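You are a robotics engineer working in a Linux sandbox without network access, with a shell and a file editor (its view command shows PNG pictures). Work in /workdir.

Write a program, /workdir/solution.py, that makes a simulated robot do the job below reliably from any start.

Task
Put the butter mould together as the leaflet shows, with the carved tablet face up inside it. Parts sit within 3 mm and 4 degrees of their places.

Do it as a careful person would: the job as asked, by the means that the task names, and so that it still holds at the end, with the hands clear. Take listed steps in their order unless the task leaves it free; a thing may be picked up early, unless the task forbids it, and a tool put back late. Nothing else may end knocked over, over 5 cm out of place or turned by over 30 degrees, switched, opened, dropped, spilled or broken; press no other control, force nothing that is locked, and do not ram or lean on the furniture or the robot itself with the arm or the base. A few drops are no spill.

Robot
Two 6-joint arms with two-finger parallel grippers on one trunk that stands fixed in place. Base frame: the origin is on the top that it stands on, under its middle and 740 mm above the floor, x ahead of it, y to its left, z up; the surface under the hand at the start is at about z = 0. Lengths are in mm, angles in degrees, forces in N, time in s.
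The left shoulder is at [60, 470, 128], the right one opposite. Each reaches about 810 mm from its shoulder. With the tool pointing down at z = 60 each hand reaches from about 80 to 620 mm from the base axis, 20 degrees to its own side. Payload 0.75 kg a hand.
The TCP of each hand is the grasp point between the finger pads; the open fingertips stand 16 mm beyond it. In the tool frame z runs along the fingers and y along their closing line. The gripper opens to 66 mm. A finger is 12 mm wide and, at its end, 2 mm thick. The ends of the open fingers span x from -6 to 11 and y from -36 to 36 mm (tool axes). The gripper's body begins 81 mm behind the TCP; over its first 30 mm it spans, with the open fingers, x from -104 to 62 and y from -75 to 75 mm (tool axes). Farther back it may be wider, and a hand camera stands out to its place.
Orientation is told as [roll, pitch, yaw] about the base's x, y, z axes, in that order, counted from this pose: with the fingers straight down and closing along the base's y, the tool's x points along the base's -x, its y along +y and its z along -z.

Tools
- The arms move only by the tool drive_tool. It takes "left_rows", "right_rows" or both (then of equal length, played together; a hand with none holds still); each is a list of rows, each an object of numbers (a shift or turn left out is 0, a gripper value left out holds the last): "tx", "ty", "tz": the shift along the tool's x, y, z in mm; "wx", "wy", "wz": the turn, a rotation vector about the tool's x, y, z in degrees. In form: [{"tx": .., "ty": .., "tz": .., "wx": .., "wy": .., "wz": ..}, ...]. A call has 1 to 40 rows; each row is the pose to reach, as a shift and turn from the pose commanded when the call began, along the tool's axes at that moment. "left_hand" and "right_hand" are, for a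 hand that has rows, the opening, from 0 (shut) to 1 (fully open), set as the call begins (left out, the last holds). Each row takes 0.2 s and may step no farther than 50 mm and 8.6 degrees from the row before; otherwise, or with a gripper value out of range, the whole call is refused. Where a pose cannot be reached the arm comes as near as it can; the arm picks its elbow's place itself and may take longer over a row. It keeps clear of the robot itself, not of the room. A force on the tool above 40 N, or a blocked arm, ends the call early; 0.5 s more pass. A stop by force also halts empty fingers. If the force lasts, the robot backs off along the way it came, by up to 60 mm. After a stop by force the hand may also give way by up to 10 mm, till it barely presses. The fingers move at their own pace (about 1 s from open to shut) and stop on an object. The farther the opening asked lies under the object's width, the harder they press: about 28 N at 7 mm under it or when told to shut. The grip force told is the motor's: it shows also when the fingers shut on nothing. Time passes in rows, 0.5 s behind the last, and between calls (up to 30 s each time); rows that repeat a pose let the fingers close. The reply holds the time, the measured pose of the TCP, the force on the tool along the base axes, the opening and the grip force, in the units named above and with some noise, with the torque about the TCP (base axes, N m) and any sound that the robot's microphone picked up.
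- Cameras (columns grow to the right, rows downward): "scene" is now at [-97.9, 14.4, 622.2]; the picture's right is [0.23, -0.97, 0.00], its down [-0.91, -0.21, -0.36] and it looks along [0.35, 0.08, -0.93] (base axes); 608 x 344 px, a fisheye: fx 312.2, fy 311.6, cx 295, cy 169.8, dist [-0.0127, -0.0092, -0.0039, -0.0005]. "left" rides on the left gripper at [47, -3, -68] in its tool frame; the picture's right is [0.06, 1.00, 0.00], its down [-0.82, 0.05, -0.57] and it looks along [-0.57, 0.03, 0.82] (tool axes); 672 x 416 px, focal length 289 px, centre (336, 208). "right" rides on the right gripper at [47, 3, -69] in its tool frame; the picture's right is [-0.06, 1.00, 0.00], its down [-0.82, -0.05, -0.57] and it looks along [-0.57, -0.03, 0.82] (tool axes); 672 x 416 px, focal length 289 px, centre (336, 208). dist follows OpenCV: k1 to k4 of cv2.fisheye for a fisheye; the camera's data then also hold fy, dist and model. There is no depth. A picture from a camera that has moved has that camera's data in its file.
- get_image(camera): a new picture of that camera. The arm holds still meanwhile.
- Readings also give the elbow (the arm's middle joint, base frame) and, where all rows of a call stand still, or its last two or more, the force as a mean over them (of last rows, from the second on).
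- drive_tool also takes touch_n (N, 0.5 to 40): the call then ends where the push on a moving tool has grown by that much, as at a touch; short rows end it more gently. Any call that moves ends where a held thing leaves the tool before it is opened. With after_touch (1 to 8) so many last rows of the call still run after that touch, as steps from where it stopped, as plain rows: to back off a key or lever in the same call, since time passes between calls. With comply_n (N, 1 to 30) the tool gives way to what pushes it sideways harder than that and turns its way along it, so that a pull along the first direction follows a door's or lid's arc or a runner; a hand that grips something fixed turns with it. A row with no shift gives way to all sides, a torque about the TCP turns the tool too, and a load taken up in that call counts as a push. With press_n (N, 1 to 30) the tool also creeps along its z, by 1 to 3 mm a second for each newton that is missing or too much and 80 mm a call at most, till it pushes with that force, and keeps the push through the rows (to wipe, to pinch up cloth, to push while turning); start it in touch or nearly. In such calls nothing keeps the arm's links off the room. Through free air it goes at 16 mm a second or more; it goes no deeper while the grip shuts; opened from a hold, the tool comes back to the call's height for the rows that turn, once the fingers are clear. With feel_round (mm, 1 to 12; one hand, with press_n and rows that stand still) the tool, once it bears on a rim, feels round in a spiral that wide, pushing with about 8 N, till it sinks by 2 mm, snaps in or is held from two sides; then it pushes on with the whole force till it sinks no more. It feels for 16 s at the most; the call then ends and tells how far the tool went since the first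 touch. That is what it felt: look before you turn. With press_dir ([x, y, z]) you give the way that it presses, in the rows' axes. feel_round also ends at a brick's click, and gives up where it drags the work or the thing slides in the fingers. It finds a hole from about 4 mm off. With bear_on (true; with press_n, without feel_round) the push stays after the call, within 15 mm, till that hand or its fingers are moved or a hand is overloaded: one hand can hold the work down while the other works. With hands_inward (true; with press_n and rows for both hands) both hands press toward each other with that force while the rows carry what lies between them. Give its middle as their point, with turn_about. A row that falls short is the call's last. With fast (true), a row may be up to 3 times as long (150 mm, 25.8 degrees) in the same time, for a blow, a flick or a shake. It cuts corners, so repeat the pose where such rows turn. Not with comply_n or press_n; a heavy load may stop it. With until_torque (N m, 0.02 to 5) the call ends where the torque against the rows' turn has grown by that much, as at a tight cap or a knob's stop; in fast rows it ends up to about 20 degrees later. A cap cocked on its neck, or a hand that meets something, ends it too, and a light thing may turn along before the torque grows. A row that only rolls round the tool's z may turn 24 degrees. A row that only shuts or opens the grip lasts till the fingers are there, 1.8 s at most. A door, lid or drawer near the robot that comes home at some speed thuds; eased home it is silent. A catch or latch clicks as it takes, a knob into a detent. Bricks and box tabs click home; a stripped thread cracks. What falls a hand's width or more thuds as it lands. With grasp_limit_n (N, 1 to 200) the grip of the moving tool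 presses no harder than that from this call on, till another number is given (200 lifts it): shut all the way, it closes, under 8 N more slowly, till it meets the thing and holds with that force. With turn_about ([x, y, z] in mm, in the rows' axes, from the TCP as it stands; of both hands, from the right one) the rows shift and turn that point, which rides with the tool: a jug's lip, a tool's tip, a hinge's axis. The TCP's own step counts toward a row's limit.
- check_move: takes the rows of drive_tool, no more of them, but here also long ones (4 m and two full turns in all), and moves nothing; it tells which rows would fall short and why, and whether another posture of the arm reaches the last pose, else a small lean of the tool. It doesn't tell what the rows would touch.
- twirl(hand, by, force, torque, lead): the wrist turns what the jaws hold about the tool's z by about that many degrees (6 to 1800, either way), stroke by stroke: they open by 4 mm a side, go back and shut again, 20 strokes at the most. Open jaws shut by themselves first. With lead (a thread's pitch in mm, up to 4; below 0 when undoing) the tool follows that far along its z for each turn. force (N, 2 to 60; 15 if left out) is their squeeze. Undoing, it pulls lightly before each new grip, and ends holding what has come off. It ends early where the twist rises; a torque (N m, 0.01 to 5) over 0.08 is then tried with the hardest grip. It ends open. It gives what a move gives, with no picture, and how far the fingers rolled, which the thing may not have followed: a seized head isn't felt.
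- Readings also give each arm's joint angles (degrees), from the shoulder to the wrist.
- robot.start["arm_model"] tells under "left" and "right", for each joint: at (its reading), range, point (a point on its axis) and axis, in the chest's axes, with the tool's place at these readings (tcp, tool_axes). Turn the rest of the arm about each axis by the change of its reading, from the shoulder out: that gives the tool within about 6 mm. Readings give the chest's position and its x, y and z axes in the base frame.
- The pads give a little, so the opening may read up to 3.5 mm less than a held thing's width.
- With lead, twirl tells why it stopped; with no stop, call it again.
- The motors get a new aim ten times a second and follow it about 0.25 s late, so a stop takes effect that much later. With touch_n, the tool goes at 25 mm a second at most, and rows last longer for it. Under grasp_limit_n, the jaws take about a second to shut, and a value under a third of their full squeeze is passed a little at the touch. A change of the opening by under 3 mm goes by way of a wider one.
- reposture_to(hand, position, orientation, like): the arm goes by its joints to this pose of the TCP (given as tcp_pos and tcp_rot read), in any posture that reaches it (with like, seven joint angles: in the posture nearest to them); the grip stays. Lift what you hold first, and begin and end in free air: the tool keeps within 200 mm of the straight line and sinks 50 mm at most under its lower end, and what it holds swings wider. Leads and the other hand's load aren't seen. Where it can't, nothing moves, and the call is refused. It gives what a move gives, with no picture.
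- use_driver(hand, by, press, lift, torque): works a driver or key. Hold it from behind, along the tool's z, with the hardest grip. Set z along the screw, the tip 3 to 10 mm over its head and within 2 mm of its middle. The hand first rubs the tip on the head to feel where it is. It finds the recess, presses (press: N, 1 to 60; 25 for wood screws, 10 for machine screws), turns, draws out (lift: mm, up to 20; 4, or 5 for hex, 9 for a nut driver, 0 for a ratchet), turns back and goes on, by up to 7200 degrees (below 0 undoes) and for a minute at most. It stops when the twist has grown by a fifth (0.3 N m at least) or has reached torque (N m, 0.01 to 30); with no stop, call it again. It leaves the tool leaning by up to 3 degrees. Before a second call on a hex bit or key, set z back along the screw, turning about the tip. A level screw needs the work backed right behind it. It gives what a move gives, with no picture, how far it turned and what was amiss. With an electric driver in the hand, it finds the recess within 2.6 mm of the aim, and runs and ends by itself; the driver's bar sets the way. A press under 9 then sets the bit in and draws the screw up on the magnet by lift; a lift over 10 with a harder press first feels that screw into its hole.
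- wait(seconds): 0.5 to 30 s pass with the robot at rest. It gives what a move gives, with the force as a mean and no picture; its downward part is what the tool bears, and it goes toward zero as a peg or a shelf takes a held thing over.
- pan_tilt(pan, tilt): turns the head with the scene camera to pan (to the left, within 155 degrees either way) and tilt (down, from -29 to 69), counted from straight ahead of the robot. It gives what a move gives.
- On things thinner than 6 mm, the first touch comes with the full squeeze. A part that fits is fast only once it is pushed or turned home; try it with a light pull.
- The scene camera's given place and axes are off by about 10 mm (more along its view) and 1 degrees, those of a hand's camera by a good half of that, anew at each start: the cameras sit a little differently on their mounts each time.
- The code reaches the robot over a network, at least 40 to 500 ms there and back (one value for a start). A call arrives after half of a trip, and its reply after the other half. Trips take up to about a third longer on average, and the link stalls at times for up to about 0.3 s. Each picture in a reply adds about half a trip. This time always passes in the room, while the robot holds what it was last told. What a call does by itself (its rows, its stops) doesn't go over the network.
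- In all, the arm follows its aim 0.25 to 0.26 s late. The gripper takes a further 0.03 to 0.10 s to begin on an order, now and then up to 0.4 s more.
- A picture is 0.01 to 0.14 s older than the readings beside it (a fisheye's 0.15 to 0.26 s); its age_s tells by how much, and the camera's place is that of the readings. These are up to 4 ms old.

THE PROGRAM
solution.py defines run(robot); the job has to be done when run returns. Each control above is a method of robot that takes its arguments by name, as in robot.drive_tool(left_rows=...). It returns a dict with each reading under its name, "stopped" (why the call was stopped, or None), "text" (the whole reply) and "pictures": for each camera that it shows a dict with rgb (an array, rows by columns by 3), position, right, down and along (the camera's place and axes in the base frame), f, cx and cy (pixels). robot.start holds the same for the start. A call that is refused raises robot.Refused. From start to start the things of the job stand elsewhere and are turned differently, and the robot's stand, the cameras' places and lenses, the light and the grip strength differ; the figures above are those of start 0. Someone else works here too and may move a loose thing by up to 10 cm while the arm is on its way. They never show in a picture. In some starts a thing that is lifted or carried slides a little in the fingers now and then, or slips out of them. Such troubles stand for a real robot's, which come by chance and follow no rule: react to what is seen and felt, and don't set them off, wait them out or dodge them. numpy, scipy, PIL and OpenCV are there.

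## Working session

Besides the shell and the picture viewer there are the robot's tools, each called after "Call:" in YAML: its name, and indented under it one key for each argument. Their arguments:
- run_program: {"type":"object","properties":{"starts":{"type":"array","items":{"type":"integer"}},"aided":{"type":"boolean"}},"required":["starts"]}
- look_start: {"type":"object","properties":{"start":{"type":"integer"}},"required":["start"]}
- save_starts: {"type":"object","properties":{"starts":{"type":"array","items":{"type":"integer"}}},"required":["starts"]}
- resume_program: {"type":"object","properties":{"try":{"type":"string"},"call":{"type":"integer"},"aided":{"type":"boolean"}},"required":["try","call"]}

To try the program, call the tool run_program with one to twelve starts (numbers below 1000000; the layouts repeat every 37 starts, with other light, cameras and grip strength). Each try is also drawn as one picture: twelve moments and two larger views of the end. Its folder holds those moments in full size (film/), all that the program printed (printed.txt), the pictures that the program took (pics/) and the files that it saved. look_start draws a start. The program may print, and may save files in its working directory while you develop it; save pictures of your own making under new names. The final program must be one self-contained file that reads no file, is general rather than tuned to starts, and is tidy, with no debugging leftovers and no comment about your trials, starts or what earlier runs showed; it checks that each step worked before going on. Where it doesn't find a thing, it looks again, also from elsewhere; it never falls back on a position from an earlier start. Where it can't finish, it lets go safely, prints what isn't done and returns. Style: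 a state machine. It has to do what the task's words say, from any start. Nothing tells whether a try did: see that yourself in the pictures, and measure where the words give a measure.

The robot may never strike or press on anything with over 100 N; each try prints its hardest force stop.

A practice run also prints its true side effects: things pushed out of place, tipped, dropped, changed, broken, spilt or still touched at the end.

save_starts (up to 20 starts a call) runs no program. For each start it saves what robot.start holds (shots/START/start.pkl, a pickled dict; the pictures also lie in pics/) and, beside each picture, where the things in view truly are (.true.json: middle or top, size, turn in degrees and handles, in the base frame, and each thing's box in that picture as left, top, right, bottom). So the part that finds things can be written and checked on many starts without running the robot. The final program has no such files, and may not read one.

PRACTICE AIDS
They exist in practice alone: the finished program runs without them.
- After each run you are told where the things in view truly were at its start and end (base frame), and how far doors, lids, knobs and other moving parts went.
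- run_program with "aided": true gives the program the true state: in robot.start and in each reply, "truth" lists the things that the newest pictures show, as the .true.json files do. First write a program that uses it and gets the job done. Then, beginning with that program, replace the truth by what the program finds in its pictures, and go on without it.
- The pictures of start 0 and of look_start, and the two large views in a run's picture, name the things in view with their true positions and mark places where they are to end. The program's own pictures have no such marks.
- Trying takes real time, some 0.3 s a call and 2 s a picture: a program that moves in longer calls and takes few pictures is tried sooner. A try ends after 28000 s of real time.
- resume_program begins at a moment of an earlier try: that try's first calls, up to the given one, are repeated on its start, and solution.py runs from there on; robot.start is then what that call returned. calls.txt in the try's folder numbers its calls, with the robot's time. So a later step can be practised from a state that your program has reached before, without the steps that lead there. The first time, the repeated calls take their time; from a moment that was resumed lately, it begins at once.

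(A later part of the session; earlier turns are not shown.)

```bash
cd /workdir; cat dev/src/2_belief.py; cat dev/hook.py
```

```text
# ---------------------------------------------------------------- what is believed

ON_TABLE = (60, 60, .2, .1, .1, 10)


class Belief:
    """The joint covariance of all small errors; the nodes hold the estimates themselves."""

    def __init__(self):
        self.cov = np.zeros((0, 0))
        self.nodes = []

    def add(self, node, sigma):
        size = len(self.cov)
        self.cov = np.pad(self.cov, (0, len(sigma)))
        self.nodes.append(node)
        index = slice(size, size + len(sigma))
        self.cov[index, index] = np.diag(np.square(sigma))
        return index

    def nudge(self, change):
        for node in self.nodes:
            node.nudge(change[node.index])

    def snapshot(self):
        return [node.value for node in self.nodes], self.cov.copy()

    def restore(self, snapshot):
        self.cov = snapshot[1].copy()
        for node, value in zip(self.nodes, snapshot[0]):
            node.value = value


class Offsets:
    """Unknown numbers, such as the errors of an arm's joint readings."""

    def __init__(self, belief, sigma):
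        self.value = np.zeros(len(sigma))
        self.index = belief.add(self, sigma)

    def nudge(self, change):
        self.value = self.value + change


class Frame:
    """An uncertain pose that rides on its parent frame, or on the table if it has none."""

    def __init__(self, belief, parent, value, sigma):
        self.belief, self.parent, self.value = belief, parent, value
        self.index = belief.add(self, sigma)

    def pose(self):
        return self.value if self.parent is None else self.parent.pose() @ self.value

    def twists(self):
        """How the frame moves with each error of the belief."""
        out = np.zeros((6, len(self.belief.cov))) if self.parent is None else self.parent.twists()
        out[:, self.index] += adjoint(self.pose())
        return out

    def nudge(self, change):
        self.value = self.value @ motion(*change)

    def loosen(self, sigma, pivot=np.eye(4)):
        """Add doubt, given along and about the axes of a pivot in the frame."""
        spread = adjoint(pivot) * sigma
        self.belief.cov[self.index, self.index] += spread @ spread.T

    def fade(self, keep, sigma):
        """Forget all but a share of what is known about a passing error."""
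        self.belief.cov[self.index] *= keep
        self.belief.cov[:, self.index] *= keep
        self.value = motion(*six(self.value) * keep)
        self.loosen(np.multiply(sigma, np.sqrt(1 - keep ** 2)))

    def attach(self, parent, value, sigma, pivot=np.eye(4)):
        self.belief.cov[self.index] = self.belief.cov[:, self.index] = 0
        self.parent, self.value = parent, value
        self.loosen(sigma, pivot)

    def rides_on(self, other):
        return self is other or isinstance(self.parent, Frame) and self.parent.rides_on(other)


class Body(Frame):
    """A thing on the table."""

    def __init__(self, belief, kind, parent, value, sigma):
        super().__init__(belief, parent, value, sigma)
        self.kind, self.shape = kind, SHAPES[kind]
        self.grooves = 0.

    def swivel(self, angle, slide):
        """Allow for a held part having turned about the line between the finger pads."""
        angle *= {'rammer': 2.5, 'clamp': 1.7}.get(self.kind, 1)
        self.loosen((slide, slide / 5, slide, angle / 10, angle, angle / 10), inv(self.value) @ motion(z=7))

    def jog(self):
        """Allow for a shift that nobody has told of: on the table, in a seat or in the fingers."""
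        if self.parent is None:
            self.loosen((8, 8, 0, 0, 0, 4))
        elif isinstance(self.parent, Body):
            self.loosen((2, 2, 4, 4, 3, 2))
            self.parent.jog()
        else:
            self.loosen((0, 0, 6, 0, 0, 0))
            self.swivel(2.5 if self.kind == 'end' else 6, 1.5)


class Linkage:
    """An arm from shoulder to tool, at its joint readings plus their unknown errors."""

    def __init__(self, belief, shoulder):
        self.root = Frame(belief, None, shoulder, (4, 4, 4, .4, .4, .4))
        self.errors = Offsets(belief, (2, 2.5, 2.5, 3, 3, 3))
        self.joints = np.zeros(6)

    def pose(self):
        return self.root.pose() @ forward(self.joints + self.errors.value)[0]

    def twists(self):
        out = self.root.twists()
        out[:, self.errors.index] += adjoint(self.root.pose()) @ forward(self.joints + self.errors.value)[1]
        return out


class Camera(Frame):
    """A pinhole or fisheye camera with an uncertain mount and focal length."""

    def __init__(self, belief, parent, value, sigma, picture):
        super().__init__(belief, parent, value, sigma)
        self.zoom = Offsets(belief, (1.,))
        self.focal = np.array([picture['f'], picture.get('fy', picture['f'])])
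        self.centre = np.array([picture['cx'], picture['cy']])
        self.fisheye = picture['dist'] if picture.get('model') == 'fisheye' else None

    def pixels(self, points):
        """Pixels of points in the camera's own frame."""
        if self.fisheye is None:
            plane = points[..., :2] / np.maximum(points[..., 2:], 1)
        else:
            radius = norm(points[..., :2], axis=-1, keepdims=True) + 1e-9
            angle = np.arctan2(radius, points[..., 2:])
            plane = points[..., :2] / radius * angle * np.polyval(np.r_[self.fisheye[::-1], 1], angle ** 2)
        return plane * self.focal * (1 + self.zoom.value / 100) + self.centre

    def project(self, points):
        return self.pixels(apply(inv(self.pose()), points))

    def tie(self, frame, sigma):
        """Note that the frame was found in this camera's picture, and so shares its errors."""
        points = apply(frame.pose(), [(x, y, 0) for x in (-40, 40) for y in (-40, 40)] * 2)
        slopes = edge_samples(self, None, points, np.repeat(np.eye(3)[:2], 4, 0), INNER).slope
        rows = slopes[:, :6] @ (frame.twists() - self.twists())
        rows[:, self.zoom.index] += slopes[:, 6:]
        spread = self.belief.cov @ rows.T
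        self.belief.cov = self.belief.cov - spread @ inv(rows @ spread + sigma ** 2 * np.eye(8)) @ spread.T


def camera_pose(picture):
    pose = np.eye(4)
    u, _, v = np.linalg.svd(np.c_[picture['right'], picture['down'], picture['along']])
    pose[:3, :3], pose[:3, 3] = u @ v, picture['position']
    return pose


# ---------------------------------------------------------------- fitting edges in a picture

INNER, OUTLINE, FINGER = range(3)
Samples = namedtuple('Samples', 'owner pixel normal slope kind weight')
Sight = namedtuple('Sight', 'count share')


def sample(image, pixels):
    return cv2.remap(image, (pixels - .5).astype(np.float32), None, cv2.INTER_LINEAR,
                     borderMode=cv2.BORDER_REPLICATE)


class Picture:
    """Gradients and colour cues of a camera picture; the mask marks what the fingers hide."""

    def __init__(self, rgb, mask=None):
        self.rgb = cv2.GaussianBlur(rgb.astype(np.float32), (0, 0), .7)
        self.mask = np.zeros(rgb.shape[:2], bool) if mask is None else mask
        self.dx, self.dy = cv2.Sobel(self.rgb, -1, 1, 0, scale=1 / 8), cv2.Sobel(self.rgb, -1, 0, 1, scale=1 / 8)
        red, green, _ = cv2.split(self.rgb)
        self.light = self.rgb.mean(2)
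        self.warmth = (red - green) / (red + green + 10)

    def shows(self, pixels):
        height, width = self.mask.shape
        u, v = np.moveaxis(pixels, -1, 0)
        inside = (u > 2) & (u < width - 2) & (v > 2) & (v < height - 2)
        return inside & ~self.mask[np.clip(v, 0, height - 1).astype(int), np.clip(u, 0, width - 1).astype(int)]

    def edges(self, samples, reach, keep=8):
        """Offsets and strengths of the likeliest edges along each sample's normal."""
        step = .5 if reach < 10 else 1.
        side = int(2 / step)
        along = np.arange(-np.ceil(reach / step) - side, np.ceil(reach / step) + side + 1) * step
        normal = samples.normal[:, None].astype(np.float32)
        tangent = normal[..., ::-1] * np.float32([-1, 1])
        line = samples.pixel[:, None] + along[:, None] * normal
        dx, dy = (sum(sample(d, line + o * tangent) for o in (-1.3, 0, 1.3)) / 3 for d in (self.dx, self.dy))
        across = norm(dx * normal[..., :1] + dy * normal[..., 1:], axis=-1)
        astray = norm(dx * tangent[..., :1] + dy * tangent[..., 1:], axis=-1)[:, side:-side]
        light, warmth = sample(self.light, line), sample(self.warmth, line)
        before, here, after = (across[:, side + o:across.shape[1] - side + o] for o in (-1, 0, 1))
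        strength = ramp((here - .7 * astray) / np.sqrt(light[:, side:-side] + 6), .2, 1.6)
        inner, outer = np.s_[:, :-2 * side], np.s_[:, 2 * side:]
        cue = np.choose(samples.kind[:, None], [
            ramp(np.minimum(warmth[inner], warmth[outer]), -.1, .02),
            ramp(warmth[inner] - warmth[outer], -.02, .15),
            ramp(light[outer] / (light[inner] + 5), 1.2, 2) * ramp(light[outer], 45, 95)])
        strength *= (.08 + .92 * cue) * ((here > before) & (here >= after)) * self.shows(line[:, side:-side])
        offset = along[side:-side] + step / 2 * np.clip((before - after) / np.minimum(before - 2 * here + after, -1e-6), -1, 1)
        best = np.argsort(-strength, axis=1)[:, :keep]
        return np.take_along_axis(offset, best, 1), np.take_along_axis(strength, best, 1)


def first_hits(bodies, origin, targets):
    hits = np.full(len(targets), np.inf)
    for body in bodies:
        back = inv(body.pose())
        hits = np.minimum(hits, body.shape.first_hit(apply(back, origin), apply(back, targets)))
    return hits


def edge_samples(camera, owner, points, directions, kind):
    """Pixels and normals of edge points, and how far a motion of their owner shifts them."""
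    pixel = camera.project(points)
    shifts = np.stack([(camera.project(points + .01 * axis) - pixel) / .01 for axis in np.eye(3)], -1)
    tangent = np.einsum('nij,nj->ni', shifts, directions)
    normal = tangent[:, ::-1] * [1, -1] / (norm(tangent, axis=1, keepdims=True) + 1e-9)
    pull = np.einsum('ni,nij->nj', normal, shifts)
    zoom = ((pixel - camera.centre) * normal).sum(1) / 100
    slope = np.c_[pull, np.radians(np.cross(points, pull)), zoom]
    return Samples(owner, pixel, normal, slope, np.full(len(points), kind), np.ones(len(points)))


def body_samples(camera, picture, bodies, wanted, spacing):
    """The edge points of the wanted bodies that the picture should show."""
    eye, found = camera.pose(), []
    for owner, body in enumerate(wanted):
        pose, shape = body.pose(), body.shape
        local = apply(inv(eye) @ pose, shape.points)
        pixel = camera.pixels(local)
        pace = norm(camera.pixels(apply(inv(eye) @ pose, shape.points + shape.directions)) - pixel, axis=1)
        keep = (local[:, 2] > 20) & picture.shows(pixel) & (shape.rank * spacing < pace)
        keep &= pace > .25 * camera.focal[0] / norm(local, axis=1)
        viewpoint = (inv(pose) @ eye)[:3, 3]
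        found.append((np.full(keep.sum(), owner), apply(pose, shape.points[keep]), apply(pose, shape.seen_from(viewpoint, keep)),
                      shape.directions[keep] @ pose[:3, :3].T, shape.edge[keep] + 1000 * owner,
                      shape.mirrors(viewpoint, keep) @ pose[:3, :3].T))
    owner, sharp, points, directions, edge, mirror = map(np.concatenate, zip(*found))
    seen = first_hits(bodies, eye[:3, 3], sharp) > 1 - .5 / norm(sharp - eye[:3, 3], axis=1)
    samples = edge_samples(camera, owner[seen], points[seen], directions[seen], INNER)
    aside = 2.5 * samples.slope[:, :3] / (samples.slope[:, :3] ** 2).sum(1, keepdims=True)
    ahead, behind = (np.isinf(first_hits(bodies, eye[:3, 3], sharp[seen] + s * aside)) for s in (1, -1))
    colder = np.where(ahead | behind, np.where(ahead, 1, -1), np.sign((samples.slope[:, :3] * mirror[seen]).sum(1)))
    sign = np.where(colder < 0, -1, 1)[:, None]
    _, line, lengths = np.unique(edge[seen], return_inverse=True, return_counts=True)
    return samples._replace(normal=samples.normal * sign, slope=samples.slope * sign, weight=2 / (1 + lengths[line] / 10),
                            kind=np.where(colder, OUTLINE, INNER))


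def agreement(misses, strength, width):
    return strength * np.exp(-.5 * (misses / width) ** 2)


def likely_starts(gain, start, offset, strength, worth, doubt, blur, random):
    """Guesses at the whitened errors, spread over the directions that move the edges most."""
    few = random.permutation(len(gain))[:350]
    gain, offset = gain[few], offset[few] - (gain[few] @ start)[:, None]
    span = int(abs(offset).max()) + 8
    table = np.log(.15 + agreement(offset[:, None] - np.arange(-span, span + 1)[:, None], strength[few, None], blur).max(-1))
    table *= worth[few, None] / worth[few].mean()
    axes = np.linalg.svd(gain, full_matrices=False)[2][:7]
    seeds = np.zeros((1, len(start)))
    for spread, keep in ((1.25, 40), (.3, 20), (.15, 10)):
        guesses = np.repeat(seeds, 2400 // len(seeds), 0)
        guesses = guesses + random.normal(0, spread * doubt, (len(guesses), len(axes))) @ axes
        cells = np.clip(np.rint(guesses @ gain.T) + span, 0, 2 * span).astype(int)
        score = table[np.arange(len(few)), cells].sum(1) - ((guesses + start) ** 2).sum(1)
        order, seeds = np.argsort(-score)[:400], []
        while len(order) and len(seeds) < keep:
            seeds.append(guesses[order[0]])
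            order = order[np.std((guesses[order] - seeds[-1]) @ gain[:60].T, axis=1) > blur * .6]
        seeds = np.array(seeds)
    return np.r_[start[None], start + seeds]


def best_alignment(gain, guesses, offset, strength, worth, widths):
    """Refine the guesses side by side; gives the best one with each sample's weight and vote."""
    for width in widths:
        votes = agreement(offset - (guesses @ gain.T)[..., None], strength, width)
        weights = votes / (votes.sum(-1, keepdims=True) + .3) * .4 * worth[:, None] / width ** 2
        information = (gain.T * weights.sum(-1)[:, None]) @ gain + np.eye(gain.shape[1])
        guesses = np.linalg.solve(information, ((weights * offset).sum(-1) @ gain)[..., None])[..., 0]
    votes = agreement(offset - (guesses @ gain.T)[..., None], strength, widths[-1]).max(-1)
    best = np.argmax(.4 * np.log(.15 + votes) @ worth - .5 * (guesses ** 2).sum(1))
    return guesses[best], weights[best].sum(-1), votes[best]


def fit(camera, picture, frames, collect):
    """Move the estimates until the frames' edges, as collected, lie on the picture's; tells how well they do."""
    belief, random = camera.belief, np.random.default_rng(0)
    change, solution = np.zeros(len(belief.cov)), np.zeros(6 * len(frames) + 1)
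    model_error = np.diag(np.square([.12, .12, .12, .08, .08, .08] * len(frames) + [.01]))
    for turn in range(7):
        samples = collect()
        if len(samples.owner) < 12:
            return {frame: Sight(0, 0.) for frame in frames}
        links, slopes = np.zeros((len(solution), len(change))), np.zeros((len(samples.owner), len(solution)))
        links[-1, camera.zoom.index], slopes[:, -1] = 1, samples.slope[:, 6]
        for i, frame in enumerate(frames):
            own, pose = samples.owner == i, frame.pose()
            links[6 * i:6 * i + 6] = adjoint(inv(pose)) @ (frame.twists() - camera.twists())
            slopes[own, 6 * i:6 * i + 6] = samples.slope[own, :6] @ adjoint(pose)
        root = np.linalg.cholesky(links @ belief.cov @ links.T + model_error)
        gain, doubt = slopes @ root, .3 ** turn
        wide = np.percentile(norm(gain, axis=1), 80) * doubt
        offset, strength = picture.edges(samples, np.clip(3.2 * wide + 1, 3, 90))
        offset = offset + (slopes @ links @ change)[:, None]
        guesses, blur = solution[None], max(1.3, wide / 5)
        if wide > 1.5:
            guesses = likely_starts(gain, solution, offset, strength, samples.weight, doubt, blur, random)
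        solution, weights, votes = best_alignment(gain, guesses, offset, strength, samples.weight, np.geomspace(blur * 1.3, .7, 8))
        carry = belief.cov @ links.T @ inv(root).T
        step = carry @ solution - change
        belief.nudge(step)
        change += step
        if wide < 1.5 and np.percentile(abs(slopes @ links @ step), 90) < .5:
            break
    learnt = np.eye(len(solution)) - inv((gain.T * weights) @ gain + np.eye(len(solution)))
    counts = np.bincount(samples.owner, minlength=len(frames))
    found, whole = (np.bincount(samples.owner, samples.weight * hit, len(frames)) for hit in (votes > .12, 1))
    belief.cov = belief.cov - carry @ learnt @ carry.T
    return dict(zip(frames, map(Sight, counts, found / np.maximum(whole, 1))))


def match(camera, picture, bodies, group, needed=(), spacing=3.5, least=.3):
    """Learn from a picture by fitting those of a group that show in it; tells how well each was seen."""
    belief, sights = camera.belief, dict.fromkeys(group, Sight(0, 0.))
    before = belief.snapshot()
    counts = np.bincount(body_samples(camera, picture, bodies, group, spacing).owner, minlength=len(group))
    wanted = [body for body, count in zip(group, counts) if count >= 12 or body in needed]
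    while wanted:
        sights.update(fit(camera, picture, wanted, lambda: body_samples(camera, picture, bodies, wanted, spacing)))
        kept = [body for body in wanted if sights[body].share >= least]
        if kept == wanted:
            break
        belief.restore(before)
        wanted = kept
    return sights


def pooled(sights, thing):
    """How well a thing was seen, together with all that it carries."""
    own = [sight for body, sight in sights.items() if body.rides_on(thing)]
    count = sum(sight.count for sight in own)
    return Sight(count, sum(sight.count * sight.share for sight in own) / max(count, 1))


def observe(camera, picture, bodies, needed):
    """Match the bodies. Where a needed one or a part in it fits badly, try if a shift explains the picture better."""
    belief, sights = camera.belief, {}

    def try_shift(thing, group, start, good, gain, least):
        first, kept = pooled(sights, thing), belief.snapshot()
        if first.share < good:
            belief.restore(start)
            thing.jog()
            trial = match(camera, picture, bodies, group, [thing])
            second = pooled(trial, thing)
            if second.share > max(first.share + gain, least) and second.count > .6 * first.count:
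                sights.update(trial)
            else:
                belief.restore(kept)

    for in_hand in (True, False):
        group = [body for body in bodies if body.rides_on(camera.parent) == in_hand]
        if group:
            before = belief.snapshot()
            sights.update(match(camera, picture, bodies, group, needed))
            for thing in [thing for thing in needed if thing in group]:
                try_shift(thing, group, before, *(.93, .06, .5) if in_hand else (.8, .1, .78))
    for body in bodies:
        if body.parent in needed and sights[body].count > 60:
            try_shift(body, [body], belief.snapshot(), .7, .2, .8)
    return sights


# ======== DEV HOOKS (not part of the final program)
exec(open('/workdir/dev/dbg.py').read())
import os,traceback
cv2.setNumThreads(1)
DEV=dict(n=0,job=None,clock=0,truth=None,log=open('dev.txt','w'),rec=[],t0=time.time())
os.makedirs('ov',exist_ok=True);os.makedirs('st',exist_ok=True)
def dlog(*a): print(f"[{DEV['clock']:5.0f}]",*a,file=DEV['log'],flush=True)
class Spy:
    def __init__(s,robot): s._r=robot;s.start=robot.start;s.Refused=robot.Refused;s.calls=0
    def __getattr__(s,name):
        def call(**kw):
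            s.calls+=1;r=getattr(s._r,name)(**kw)
            DEV['clock']=r.get('clock',DEV['clock']);DEV['call']=s.calls
            if r.get('truth'):DEV['truth']=r['truth']
            if r.get('stopped'):dlog('STOPPED',r['stopped'])
            for w in('sound','heard','thud','click'):
                if w in r.get('text',''):dlog('TEXT',[l for l in r['text'].split('\n') if w in l]);break
            if name=='get_image':DEV['rgb']=r['pictures'][kw['camera']]['rgb']
            return r
        return call
def _logged(f,head):
  def g(camera,picture,bodies,*rest,**kw):
    if head and camera.fisheye is None: return f(camera,picture,bodies,*rest,**kw)
    needed=() if head else rest[0]
    t=time.process_time();n=DEV['n']=DEV['n']+1;rgb=DEV['rgb']
    B=camera.belief;before={b:inv(camera.pose())@b.pose() for b in bodies}
    if DEV.get('keep',True):
        pdump((camera,bodies,needed,kw,np.packbits(picture.mask)),f'ov/{n:03d}.pkl');cv2.imwrite(f'ov/{n:03d}.png',rgb[...,::-1])
    DEV['jog']=[];s=f(camera,picture,bodies,*rest,**kw)
    txt=' '.join(f"{'*'*(b in needed)}{b.kind[:4] if ' ' not in b.kind else b.kind[0]+'h'}:{v.count}/{v.share:.2f}" for b,v in s.items() if v.count)
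    mv=[six(inv(before[b])@inv(camera.pose())@b.pose()).round(1) for b in needed]
    dlog(f'  {"HEAD" if head else "pic"} {n} call {DEV["call"]} ({time.process_time()-t:.1f}s)',txt,*mv)
    cv2.imwrite(f'ov/{n:03d}.jpg',draw(camera,picture,bodies,rgb,text=f"{n} {DEV.get('state')} "+txt)[...,::-1],[1,92])
    return s
  return g
observe=_logged(observe,False);match=_logged(match,True)
_play=Arm.play
def play(self,commands,opening=None,push=None):
    q0=self.linkage.joints
    try:_play(self,commands,opening,push)
    finally:
        DEV['rec'].append(dict(side=self.side,state=DEV.get('state'),q0=q0,cmd=np.array(commands),aim=self.aim,q=self.linkage.joints,trend=self.trend.copy(),bias=self.bias.copy(),force=self.force,held=self.held and self.held.kind,width=self.opening,clock=DEV['clock']))
        j=DEV['job']
        if DEV.get('state') in('aim','enter','seat','lift_out') and self.held: dlog(f'    n{len(commands)} P{push} miss',j.miss().round(1),'F',self.force.round(),'dq',(self.aim-self.linkage.joints).round(2),'w',self.opening)
Arm.play=play
def _wrap(name):
    f=getattr(Job,name)
    def g(self,*a):
        DEV['state']=name;p=self.plan
        if name!='recover':pdump(self,f'st/{DEV["call"]}_{name}.pkl')
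        dlog(name.upper(),f'call {DEV["call"]}',*([p.arm.side,p.part.kind,'w',p.arm.opening] if p and name not in('choose','survey','finish') else []),*([repr(a[1])] if name=='recover' else []))
        if name=='recover':print(f"{DEV['clock']:.0f}s",a[0].name,p and p.part.kind,str(a[1])[:70])
        if name=='lift_out':print(f"{DEV['clock']:.0f}s",'lift out',p.part.kind)
        r=f(self,*a);p=self.plan
        if name in('choose','inspect') and p: dlog(f'  plan {p.arm.side} {p.part.kind} cost {p.cost:.1f} grasp',six(p.grasp@DOWN).round(),'at',p.part.pose()[:3,3].round(),'seat',six(p.seat).round())
        if name=='seat': dlog('  RESULT',p.part.kind,r.name,'looks',DEV['touch'],'true',tmiss(self),self.miss().round(1),'hand',six(p.part.value@p.grasp).round(1))
        if name=='aim': DEV['touch']=0;dlog('  AIMED',p.part.kind,self.corner,tmiss(self))
        if name=='carry' and p: dlog('  in hand',six(p.part.value@p.grasp).round(1),'errors',p.arm.linkage.errors.value.round(1))
        if name=='prepare': dlog('  mounts',*[a.camera.value[:3,3].round(1) for a in self.arms])
        return r
    setattr(Job,name,g)
for _n in [s.name.lower() for s in State if hasattr(Job,s.name.lower())]+['recover']:_wrap(_n)
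def tmiss(job):
    part=job.plan.part;tr=DEV['truth'] or []
    b=[t for t in tr if t['name']=='butter mould base'];c=[t for t in tr if NAMES[t['name']]==part.kind]
    if not b or not c:return None
    t=min(c,key=lambda t:norm(np.subtract(t['centre'],part.pose()[:3,3])))
    T=truth_pose(b[0]);T=T if T[:3,0]@job.scene.base.pose()[:3,0]>0 else T@HALF_TURN
    h=dict(tablet=9,side=32,end=28,clamp=23,rammer=32,base=0)[part.kind];F=T@job.plan.seat
    tr=apply(inv(F),t['centre'])-[0,0,h];be=apply(inv(job.scene.base.pose()@job.plan.seat)@part.pose(),[0,0,h])-[0,0,h]
    return f"{tr.round(1)} tilt {t['tilt']} err {(be-tr).round(1)}"
_view=Job.view
def view(self,enough):
    _view(self,enough);p=self.plan
    if DEV['state']=='check' and p.parent is not None: dlog('  SEATED',p.part.kind,six(inv(p.seat)@p.part.value).round(1),'true',tmiss(self),'others',np.round([distance(s,o.value) for o,s in self.placed.items()],1))
Job.view=view
_touch=Job.look_in_touch
def touch(self):
    _touch(self);DEV['touch']=DEV.get('touch',0)+1;dlog('   touch',self.miss().round(1),self.heights().round(1),'true',tmiss(self))
Job.look_in_touch=touch
def run(robot):
    try:
        if 'RESUME' in globals():
            spy=Spy(robot);f=RESUME.split('/')[-1][:-4].split('_',1);spy.calls=DEV['call']=int(f[0])
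            job=DEV['job']=pload('/workdir/runs/'+RESUME,spy)
            if 'experiment' in globals(): experiment(job)
            else: job.run(State[f[1].upper()])
        else: job=DEV['job']=Job(Spy(robot));job.run()
    except Exception: dlog(traceback.format_exc());print(traceback.format_exc()[-600:])
    pickle.dump(DEV['rec'],open('rec.pkl','wb'));print(f"cpu {time.process_time():.0f} real {time.time()-DEV['t0']:.0f}")
```

```bash
cd /workdir; cp -r dev/src dev/src_022; cat dev/sum.py; cat dev/lg.sh; cat dev/env.py; for d in runs/022_*; do echo $d; awk '/AIMED clamp/{f=1} /AIMED rammer/{f=0} f&&/touch|RESULT|SEATED/' $d/dev.txt | cut -c1-190; done | head -120
```

```text
import sys,re,glob,numpy as np,collections
run=sys.argv[1];E=collections.defaultdict(list)
v=lambda s:np.array(s.split(),float)
for d in sorted(glob.glob(f'/workdir/runs/{run}_start*')):
    aim=None
    for l in open(d+'/dev.txt'):
        m=re.search(r'AIMED (\w+) (\(.*?\)) \[(.*?)\] tilt (\d+) err \[(.*?)\]',l)
        if m:E['aim',m[1]].append(v(m[5]));aim=m[2]+str(v(m[5]))
        m=re.search(r'RESULT (\w+) (\w+) looks (\d+) true (?:\[(.*?)\] tilt (\d+) err \[(.*?)\]|None) \[(.*?)\] hand \[(.*?)\]',l)
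        if m:
            E['n',m[1]].append([int(m[3]),m[2]!='RELEASE',abs(v(m[8])[4])>6])
            if m[2]!='RELEASE' or int(m[3])>2 or abs(v(m[8])[4])>6 or m[4] and abs(v(m[6])).max()>3: print(d.split('start')[1],l[:7],m[1],m[2],m[3],'aim',aim,'true',m[4] and v(m[4]),m[5],'miss',v(m[7]),'hand',v(m[8])[[0,2,4]])
        m=re.search(r'SEATED (\w+) \[(.*?)\] true .* others \[(.*?)\]',l)
        if m:
            E['seat',m[1]].append(v(m[2]))
            if len(v(m[3])) and v(m[3]).max()>4.5 or abs(v(m[2])).max()>2.5: print(d.split('start')[1],l[:7],'SEATED',m[1],v(m[2]),v(m[3]))
np.set_printoptions(precision=1,suppress=True)
for k in sorted(E):
    a=np.array(E[k]);print(k,len(a),*((a.mean(0).round(2).tolist(),) if k[0]=='n' else('mean',a.mean(0),'sd',a.std(0),'max',abs(a).max(0))))
#!/bin/bash
# lg.sh RUN START FROM TO [p: with pictures] [n: with moves]
awk -v a=${3:-0} -v b=${4:-99999} '{t=substr($0,2,5)+0; if($0!~/^\[/ || (t>=a&&t<=b)) print}' /workdir/runs/$1_start$2/dev.txt | { [[ $5 == *n* ]] && cat || grep -v "^\[ *[0-9]*\]     n"; } | { [[ $5 == *p* ]] && cat || grep -v "  pic \|  HEAD "; } | sed 's/  */ /g' | cut -c1-${W:-230}
import glob as _g
for _f in sorted(_g.glob('/workdir/dev/src/[1-9]_*.py')): exec(open(_f).read())
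exec(open('/workdir/dev/dbg.py').read())
def gam(rgb,g=.6): return (255*(rgb/255.)**g).astype(np.uint8)
def loadpic(run,n):
    d=glob.glob(f'/workdir/runs/{run}')[0]
    cam,bodies,needed,kw,m=pload(f'{d}/ov/{n:03d}.pkl');rgb=cv2.imread(f'{d}/ov/{n:03d}.png')[...,::-1].copy()
    mask=np.unpackbits(m)[:rgb.shape[0]*rgb.shape[1]].reshape(rgb.shape[:2])>0
    return cam,bodies,needed,kw,Picture(rgb,mask),rgb
runs/022_start28
[  527]    touch [-0.1 -0.   0.5 -0.  -0.2  0.6] [0.4 0.4 0.6 0.6] true [0.  0.1 0.3] tilt 0 err [-0.1 -0.   0.2]
[  532]    touch [ 0.7 -0.1  0.2 -0.1  0.  -0.4] [0.2 0.2 0.2 0.2] true [1.4 0.4 0.3] tilt 0 err [-0.6 -0.3 -0.1]
[  532]   RESULT clamp RELEASE looks 2 true [1.4 0.4 0.3] tilt 0 err [-0.6 -0.3 -0.1] [ 0.7 -0.1  0.2 -0.1  0.  -0.4] hand [ 1.4  0.   1.7  0.5  0.9 -0.1]
[  540]   SEATED clamp [ 0.9  0.2 -0.3  0.1  0.4 -0.8] true [1.4 0.4 0.3] tilt 0 err [-0.3 -0.3 -0.6] others [1.1 0.8 0.5 0.5 1.4]
[  615]    touch [ 1.7 -1.8 -0.6 -0.  -2.3  0.5] [-1.9 -1.9  0.7  0.7] true [1.4 0.4 0.3] tilt 0 err [-0.5 -2.5 -0.9]
[  621]    touch [ 1.   0.3  0.1 -0.2 -1.2  0.3] [-0.6 -0.7  0.8  0.7] true [1.4 0.4 1.3] tilt 1 err [-0.7 -0.2 -1.2]
[  621]   RESULT clamp RELEASE looks 2 true [1.4 0.4 1.3] tilt 1 err [-0.7 -0.2 -1.2] [ 1.   0.3  0.1 -0.2 -1.2  0.3] hand [ 1.8 -0.   0.3  0.3 -7.2 -0.7]
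[  633]   SEATED clamp [ 1.2  0.  -1.1  0.3 -0.  -0.5] true [1.4 0.4 0.3] tilt 0 err [-0.2 -0.5 -1.4] others [1.1 0.9 1.2 1.1 2.  1.4]
runs/022_start29
[  449]    touch [ 1.5  0.2 -0.9  0.5 -0.8  0.2] [-1.5 -1.3 -0.5 -0.4] true [0.2 0.8 0.3] tilt 1 err [ 1.  -0.4 -1.2]
[  453]    touch [ 2.2 -0.1 -1.   0.2 -1.  -0.2] [-1.6 -1.6 -0.5 -0.4] true [1.1 0.2 0.3] tilt 0 err [ 0.9  0.  -1.3]
[  453]   RESULT clamp RELEASE looks 2 true [1.1 0.2 0.3] tilt 0 err [ 0.9  0.  -1.3] [ 2.2 -0.1 -1.   0.2 -1.  -0.2] hand [ 0.4 -0.1 -0.1  0.6 -2.4  0.1]
[  461]   SEATED clamp [ 0.7  0.2 -0.5 -0.2  0.2 -0.5] true [0.2 0.8 0.3] tilt 0 err [ 0.6 -0.5 -0.8] others [1.4 1.1 1.6 1.1 1.9]
[  520]    touch [ 1.8  0.4 -0.9 -0.6 -1.6  0.5] [-1.8 -1.9  0.1 -0.1] true [1.6 1.1 0.3] tilt 1 err [-0.7 -0.6 -1.2]
[  524]    touch [ 2.1 -0.2 -1.4 -0.1 -2.   0.3] [-2.6 -2.6 -0.2 -0.3] true [1.1 0.2 0.3] tilt 1 err [ 0.  -0.4 -1.7]
[  524]   RESULT clamp RELEASE looks 2 true [1.1 0.2 0.3] tilt 1 err [ 0.  -0.4 -1.7] [ 2.1 -0.2 -1.4 -0.1 -2.   0.3] hand [-1.2 -0.3  3.6 -0.8  0.1 -0.3]
[  533]   SEATED clamp [ 1.2 -0.5 -2.   0.9 -0.3 -0. ] true [1.1 0.2 0.3] tilt 0 err [-0.  -1.1 -2.3] others [1.4 0.4 1.  0.9 1.8 0.4]
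runs/022_start30
[  491]    touch [-0.7 -0.4 -0.7 -0.7  1.1  0.2] [ 0.  -0.2 -1.2 -1.4] true [ 0.3 -0.2  0.3] tilt 0 err [-0.4  0.2 -1. ]
[  496]    touch [-1.2 -0.6 -0.7 -0.3  0.7 -0. ] [-0.3 -0.4 -1.1 -1.1] true [-0.9 -0.9  0.3] tilt 0 err [-0.   0.4 -1. ]
[  496]   RESULT clamp RELEASE looks 2 true [-0.9 -0.9  0.3] tilt 0 err [-0.   0.4 -1. ] [-1.2 -0.6 -0.7 -0.3  0.7 -0. ] hand [ 1.1 -0.1 -0.3 -0.  -2.2  0.1]
[  503]   SEATED clamp [-0.6 -0.4  0.2  0.1 -0.1 -0.1] true [-0.9 -0.9  0.3] tilt 0 err [ 0.2  0.5 -0.1] others [0.8 0.3 1.1 0.7 1. ]
[  555]    touch [-0.1 -1.  -0.7 -0.4 -0.9 -0.6] [-1.2 -1.3 -0.1 -0.2] true [-0.9 -0.9  0.3] tilt 0 err [ 0.4  0.2 -1. ]
[  559]    touch [ 0.   0.2 -0.6  0.  -0.6 -0.6] [-0.9 -0.9 -0.3 -0.2] true [-0.6  0.   0.3] tilt 0 err [ 0.3  0.3 -0.9]
[  559]   RESULT clamp RELEASE looks 2 true [-0.6  0.   0.3] tilt 0 err [ 0.3  0.3 -0.9] [ 0.   0.2 -0.6  0.  -0.6 -0.6] hand [ 1.3  0.  -0.5  0.  -3.   0.1]
[  568]   SEATED clamp [-0.1  0.5 -0.9 -0.3  0.1  0. ] true [-0.6  0.   0.3] tilt 0 err [ 0.6  0.5 -1.2] others [0.4 1.2 0.3 0.6 1.1 0.8]
runs/022_start31
[  544]    touch [ 1.  -0.7 -0.5 -0.1 -1.  -0.2] [-1.  -1.   0.1  0.1] true [ 0.5 -1.   0.3] tilt 0 err [-0.7  0.  -0.8]
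[  550]    touch [ 2.  -0.4 -0.2 -0.3 -0.8 -0.5] [-0.6 -0.7  0.3  0.2] true [ 1.6 -0.   0.3] tilt 0 err [-0.9 -0.6 -0.5]
[  550]   RESULT clamp RELEASE looks 2 true [ 1.6 -0.   0.3] tilt 0 err [-0.9 -0.6 -0.5] [ 2.  -0.4 -0.2 -0.3 -0.8 -0.5] hand [ 0.7 -0.2 -1.6  0.4 -2.   0.1]
[  558]   SEATED clamp [ 1.  -0.2  0.8 -0.4 -0.3 -0.6] true [ 1.6 -0.   0.3] tilt 0 err [-0.7 -0.1  0.5] others [0.8 0.5 1.4 0.5 1.9]
[  619]    touch [-0.7  0.   0.4  0.   0.3  0.7] [0.5 0.5 0.2 0.2] true [-0.7  0.   0.3] tilt 0 err [0.8 0.1 0.1]
[  624]    touch [-1.4  0.7  0.3  0.4  0.1  0. ] [0.3 0.4 0.2 0.3] true [-1.7  0.   0.3] tilt 0 err [0.8 0.6 0. ]
[  624]   RESULT clamp RELEASE looks 2 true [-1.7  0.   0.3] tilt 0 err [0.8 0.6 0. ] [-1.4  0.7  0.3  0.4  0.1  0. ] hand [-1.   0.1  0.5  0.4 -0.2  0.2]
[  633]   SEATED clamp [-0.8  0.8 -0.   0.4 -0.4 -0.5] true [-1.7  0.   0.3] tilt 0 err [ 0.8  0.7 -0.3] others [1.  1.3 2.6 1.1 1.4 1.7]
runs/022_start32
[  508]    touch [-1.  -0.   0.3 -0.5  0.7  0.3] [ 0.8  0.7 -0.  -0.1] true [-0.5  0.3  0.3] tilt 1 err [-0.5 -0.1  0. ]
[  513]    touch [-1.5 -0.1 -0.   0.2  0.1 -0.1] [-0.   0.  -0.1 -0. ] true [-1.2 -0.5  0.3] tilt 0 err [-0.6  0.3 -0.3]
[  513]   RESULT clamp RELEASE looks 2 true [-1.2 -0.5  0.3] tilt 0 err [-0.6  0.3 -0.3] [-1.5 -0.1 -0.   0.2  0.1 -0.1] hand [-0.8 -0.2  1.1 -0.   3.1  0.1]
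[  523]   SEATED clamp [-0.4 -0.1 -0.2  0.2 -0.2 -0.7] true [-0.5  0.3  0.3] tilt 0 err [-0.  -0.4 -0.5] others [0.9 0.7 0.8 1.3 1.4]
[  583]    touch [ 1.8 -0.8 -1.8  0.8 -1.   0.1] [-2.5 -2.3 -1.4 -1.2] true [-1.7  0.4  0.3] tilt 1 err [ 2.9 -2.4 -2.1]
[  590]    touch [ 0.5  0.4 -2.2  0.  -0.4  0. ] [-2.4 -2.4 -1.9 -1.9] true [-1.7  0.4  0.3] tilt 0 err [ 1.9 -0.7 -2.5]
[  590]   RESULT clamp RELEASE looks 2 true [-1.7  0.4  0.3] tilt 0 err [ 1.9 -0.7 -2.5] [ 0.5  0.4 -2.2  0.  -0.4  0. ] hand [-1.8 -0.3 -0.6 -0.3 -2.7 -0.2]
[  602]   SEATED clamp [ 0.6 -0.1 -1.6  0.6  0.3 -0. ] true [-0.3  0.4  0.3] tilt 0 err [ 1.  -0.8 -1.9] others [1.5 0.4 0.3 1.6 1.2 1.7]
runs/022_start33
[  463]    touch [ 0.9 -0.4 -0.9 -0.4 -1.2 -0.2] [-1.6 -1.7 -0.2 -0.3] true [ 0.  -0.5  0.3] tilt 0 err [ 0.3  0.6 -1.2]
[  467]    touch [ 2.  -0.1 -1.  -0.3 -1.3  0.3] [-1.7 -1.8 -0.2 -0.3] true [ 1.  -0.8  0.3] tilt 0 err [ 0.3  0.9 -1.3]
[  467]   RESULT clamp RELEASE looks 2 true [ 1.  -0.8  0.3] tilt 0 err [ 0.3  0.9 -1.3] [ 2.  -0.1 -1.  -0.3 -1.3  0.3] hand [ 0.3 -0.1  2.  -0.1 -2.1 -0.1]
[  475]   SEATED clamp [ 0.9  0.1 -1.2 -0.3  0.3  0.4] true [ 0.  -0.5  0.3] tilt 0 err [ 1.   0.7 -1.5] others [0.2 1.  0.6 1.4 0.5]
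[  538]    touch [ 2.1 -0.1 -3.   0.5 -4.4 -0. ] [-5.6 -5.5 -0.6 -0.4] true [-0.9 -0.2  0.3] tilt 0 err [ 1.9 -0.1 -3.3]
[  544]    touch [ 0.7  0.2 -2.2  0.2 -4.6 -0.4] [-4.9 -4.9  0.3  0.4] true [-0.9 -0.2  0.3] tilt 0 err [ 0.4  0.3 -2.6]
[  544]   RESULT clamp RELEASE looks 2 true [-0.9 -0.2  0.3] tilt 0 err [ 0.4  0.3 -2.6] [ 0.7  0.2 -2.2  0.2 -4.6 -0.4] hand [  1.8  -0.1   2.6  -0.2 -11.    0.2]
[  559]   SEATED clamp [-0.5  7.4 -1.2  7.6  0.6  0.1] true [-0.9 -0.2  0.3] tilt 0 err [ 0.7  4.6 -1.7] others [1.3 3.4 1.2 2.  1.1 2.1]
[  591]    touch [-0.6  0.2  0.2 -0.   0.1  0.4] [0.2 0.2 0.1 0.1] true [-0.7  0.7  0.3] tilt 0 err [ 1.2 -0.3 -0.1]
[  591]   RESULT clamp RELEASE looks 3 true [-0.7  0.7  0.3] tilt 0 err [ 1.2 -0.3 -0.1] [-0.6  0.2  0.2 -0.   0.1  0.4] hand [-0.3  0.1 -1.8  0.1  0.1  0.1]
[  598]   SEATED clamp [ 0.2  0.3 -0.6  0.4  0.3  0.1] true [-0.9 -0.2  0.3] tilt 0 err [ 1.3  0.4 -0.9] others [1.3 2.7 0.8 0.9 1.5 1.9]
runs/022_start34
[  476]    touch [-0.3 -0.   0.9 -0.3 -0.6  0.1] [0.5 0.5 1.2 1.2] true [-1.3 -1.   0.3] tilt 1 err [0.6 0.7 0.6]
[  480]    touch [0.9 0.5 0.6 0.1 0.  0.4] [0.6 0.6 0.5 0.6] true [-0.3 -1.   0.3] tilt 0 err [0.8 0.7 0.3]
[  480]   RESULT clamp RELEASE looks 2 true [-0.3 -1.   0.3] tilt 0 err [0.8 0.7 0.3] [0.9 0.5 0.6 0.1 0.  0.4] hand [-0.3 -0.2 -0.7 -0.4  1.1  0.2]
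[  489]   SEATED clamp [ 0.9 -1.8 -0.5 -2.3 -0.1 -0.1] true [-0.3 -1.   0.3] tilt 0 err [ 1.2  0.1 -0.8] others [0.7 1.3 1.2 1.5 1.9]
[  550]    touch [ 0.4  0.  -0.4 -0.  -0.4  0.4] [-0.6 -0.6 -0.2 -0.2] true [-0.7 -0.   0.3] tilt 0 err [ 1.2 -0.1 -0.7]
[  555]    touch [ 0.9 -0.4 -0.2 -0.2 -0.2 -0.2] [-0.3 -0.4 -0.1 -0.1] true [1.3 0.  0.3] tilt 0 err [-0.5 -0.4 -0.5]
[  555]   RESULT clamp RELEASE looks 2 true [1.3 0.  0.3] tilt 0 err [-0.5 -0.4 -0.5] [ 0.9 -0.4 -0.2 -0.2 -0.2 -0.2] hand [ 0.2 -0.   1.6 -0.1 -0.1 -0.1]
[  564]   SEATED clamp [ 0.5 -0.8 -0.6 -0.3  0.1 -0.3] true [ 0.3 -0.   0.3] tilt 0 err [ 0.2 -0.6 -0.9] others [1.3 1.5 0.6 1.1 2.  1. ]
runs/022_start35
[  606]    touch [ 1.4 -2.5 11.1 -0.1 -1.3 -0.2] [10.4 10.4 11.9 11.9] true [ 0.3 -2.  12.3] tilt 0 err [ 0.1 -0.6 -1.2]
[  614]    touch [ 5.5 -0.2 -4.2  0.2 -7.7  0.1] [-8.8 -8.8  0.1  0.1] true [ 1.3 -0.   1.3] tilt 1 err [ 0.5 -0.5 -5.7]
[  624]    touch [ 0.1 -0.  -6.5 -0.  -2.7 -0.5] [-8.1 -8.1 -5.  -5. ] true [ 1.3 -0.   0.3] tilt 0 err [-2.6 -0.4 -6.8]
[  624]   RESULT clamp RELEASE looks 3 true [ 1.3 -0.   0.3] tilt 0 err [-2.6 -0.4 -6.8] [ 0.1 -0.  -6.5 -0.  -2.7 -0.5] hand [  3.4  -0.    6.9  -0.3 -12.1   0.2]
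[  632]   SEATED clamp [ 0.5 -0.2 -0.9 -0.   0.3 -0.4] true [0.3 0.  0.3] tilt 0 err [ 0.3 -0.2 -1.2] others [0.8 2.3 1.1 1.2 0.5]
[  699]    touch [ 0.3  0.1  0.2 -0.1 -0.5  0.3] [-0.1 -0.1  0.5  0.5] true [-0.3 -0.   0.3] tilt 1 err [ 0.2  0.1 -0.1]
[  704]    touch [ 0.6 -0.8 -0.1 -0.3 -0.2 -0.3] [-0.1 -0.2  0.1  0. ] true [-0.3 -0.   0.3] tilt 0 err [ 0.6 -0.6 -0.4]
[  704]   RESULT clamp RELEASE looks 2 true [-0.3 -0.   0.3] tilt 0 err [ 0.6 -0.6 -0.4] [ 0.6 -0.8 -0.1 -0.3 -0.2 -0.3] hand [ 0.6 -0.  -0.  -0.   0.  -0. ]
[  711]   SEATED clamp [ 0.2 -0.2 -0.3 -0.4  0.4 -0.2] true [-0.3 -0.   0.3] tilt 0 err [ 0.6 -0.1 -0.6] others [2.  1.9 0.8 1.8 2.3 1.7]
runs/022_start36
[  508]    touch [ 0.7 -0.3 -1.  -0.4 -1.7 -0.1] [-1.9 -2.   0.  -0.1] true [ 0.1 -0.4  0.3] tilt 0 err [-0.4  0.2 -1.3]
[  513]    touch [ 1.  -0.4 -0.6  0.1 -0.9 -0.4] [-1.2 -1.2 -0.1 -0.1] true [ 0.1 -0.4  1.3] tilt 1 err [ 0.1 -0.2 -1.9]
[  513]   RESULT clamp RELEASE looks 2 true [ 0.1 -0.4  1.3] tilt 1 err [ 0.1 -0.2 -1.9] [ 1.  -0.4 -0.6  0.1 -0.9 -0.4] hand [ 0.9 -0.   0.3 -0.1 -4.  -0.1]
[  520]   SEATED clamp [ 0.1 -0.9 -0.3 -0.7 -0.7 -0.4] true [ 0.1 -0.4  0.3] tilt 0 err [-0.4 -0.2 -0.6] others [1.  0.8 0.7 2.1 1.6]
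[  581]    touch [-0.7  0.4 -0.9  0.5  0.4 -0.2] [-0.8 -0.7 -1.2 -1.1] true [-1.2 -0.1  0.3] tilt 1 err [ 0.9  0.4 -1.2]
[  585]    touch [-0.3  0.2 -1.2  0.   0.6 -0.2] [-0.9 -0.9 -1.6 -1.6] true [-1.2 -0.1  0.3] tilt 0 err [ 1.3  0.5 -1.5]
[  585]   RESULT clamp RELEASE looks 2 true [-1.2 -0.1  0.3] tilt 0 err [ 1.3  0.5 -1.5] [-0.3  0.2 -1.2  0.   0.6 -0.2] hand [-2.1 -0.   1.4  0.1  2.1 -0.1]
[  593]   SEATED clamp [ 0.2  0.6 -0.8  0.8 -1.5  0.1] true [ 0.1 -0.4  0.3] tilt 0 err [-0.5  0.7 -1.1] others [0.9 1.6 1.3 0.7 1.  0.9]
runs/022_start46
[  558]    touch [-0.2 -0.2  0.6 -0.6 -0.2  0.2] [0.5 0.4 0.8 0.6] true [-1.5 -1.5  0.3] tilt 1 err [1.  1.  0.3]
[  564]    touch [-0.4  0.3  0.4  0.3 -0.1  0.5] [0.3 0.3 0.4 0.5] true [-2.5 -1.2  0.3] tilt 0 err [1.6 0.8 0.1]
[  564]   RESULT clamp RELEASE looks 2 true [-2.5 -1.2  0.3] tilt 0 err [1.6 0.8 0.1] [-0.4  0.3  0.4  0.3 -0.1  0.5] hand [ 0.1 -0.   0.7 -0.3 -0.1 -0.3]
[  574]   SEATED clamp [-1.1  0.1  0.7  1.2  1.   0. ] true [-1.3 -0.5  0.3] tilt 0 err [0.5 0.1 0.4] others [1.2 1.7 1.2 1.1 1.4]
runs/022_start48
[  565]    touch [ 0.6 -0.6  0.1 -0.3 -0.2  0.2] [ 0.  -0.   0.2  0.2] true [ 0.3 -0.   0.3] tilt 0 err [-0.  -0.2 -0.2]
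[  571]    touch [ 2.  -0.3  0.2  0.4  0.  -0.4] [0.1 0.2 0.1 0.2] true [ 1.3 -1.   0.3] tilt 1 err [ 0.3  0.7 -0.1]
[  571]   RESULT clamp RELEASE looks 2 true [ 1.3 -1.   0.3] tilt 1 err [ 0.3  0.7 -0.1] [ 2.  -0.3  0.2  0.4  0.  -0.4] hand [-0.3  0.  -0.2  0.2  0.4  0. ]
[  580]   SEATED clamp [ 0.6 -0.  -0.4 -0.1  0.2 -0.8] true [ 0.3 -0.   0.3] tilt 0 err [ 0.4  0.  -0.7] others [1.9 1.1 0.7 1.2 1.3]
[  635]    touch [ 1.1 -0.1 -0.5 -0.  -0.4 -0.3] [-0.7 -0.7 -0.3 -0.3] true [-0.3 -1.   0.3] tilt 1 err [ 1.2  0.7 -0.8]
[  640]    touch [ 1.2 -0.2 -0.6  0.1 -0.2  0.1] [-0.7 -0.7 -0.5 -0.4] true [ 0.7 -1.   0.3] tilt 1 err [ 0.2  0.5 -0.9]
[  640]   RESULT clamp RELEASE looks 2 true [ 0.7 -1.   0.3] tilt 1 err [ 0.2  0.5 -0.9] [ 1.2 -0.2 -0.6  0.1 -0.2  0.1] hand [ 0.  -0.1 -0.   0.5 -0.3 -0.1]
[  649]   SEATED clamp [ 1.  -0.1 -0.1 -0.1  0.2 -0.2] true [-0.3 -1.   0.3] tilt 0 err [ 1.3  0.9 -0.4] others [1.2 0.5 0.9 0.9 1.3 1.3]
runs/022_start64
[  490]    touch [ 1.   0.2 -0.5  0.4  0.2  0.1] [-0.5 -0.4 -0.7 -0.6] true [-1.   0.8  0.3] tilt 1 err [ 2.  -0.7 -0.8]
[  494]    touch [ 0.7 -0.3 -0.7 -0.1 -0.  -0.1] [-0.7 -0.7 -0.7 -0.7] true [-1.2 -0.1  0.3] tilt 1 err [ 1.9 -0.  -1. ]
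[  494]   RESULT clamp RELEASE looks 2 true [-1.2 -0.1  0.3] tilt 1 err [ 1.9 -0.  -1. ] [ 0.7 -0.3 -0.7 -0.1 -0.  -0.1] hand [-1.1 -0.1  1.6  1.3  0.5  0. ]
[  503]   SEATED clamp [-0.4 -0.2 -0.3 -0.7  0.3 -0.4] true [-1.2 -0.1  0.3] tilt 0 err [ 0.8  0.2 -0.6] others [1.5 1.  0.7 0.9 1.6]
[  558]    touch [-0.5  0.4  1.6  0.6 -0.1 -0.4] [1.5 1.6 1.6 1.7] true [-1.8  0.7  1.3] tilt 2 err [ 1.3 -0.8  0.3]
[  562]    touch [-0.8  0.6  0.2 -0.1  0.   0.2] [0.2 0.1 0.2 0.1] true [-1.8  0.7  0.3] tilt 0 err [ 1.  -0.5 -0.1]
[  562]   RESULT clamp RELEASE looks 2 true [-1.8  0.7  0.3] tilt 0 err [ 1.  -0.5 -0.1] [-0.8  0.6  0.2 -0.1  0.   0.2] hand [-1.5 -0.  -2.5  0.2  1.8  0.2]
[  572]   SEATED clamp [-0.4  0.2 -0.5  0.1  0.2  0.6] true [-0.8  0.5  0.3] tilt 0 err [ 0.5 -0.3 -0.8] others [1.3 1.3 1.3 0.3 0.8 0.6]
```

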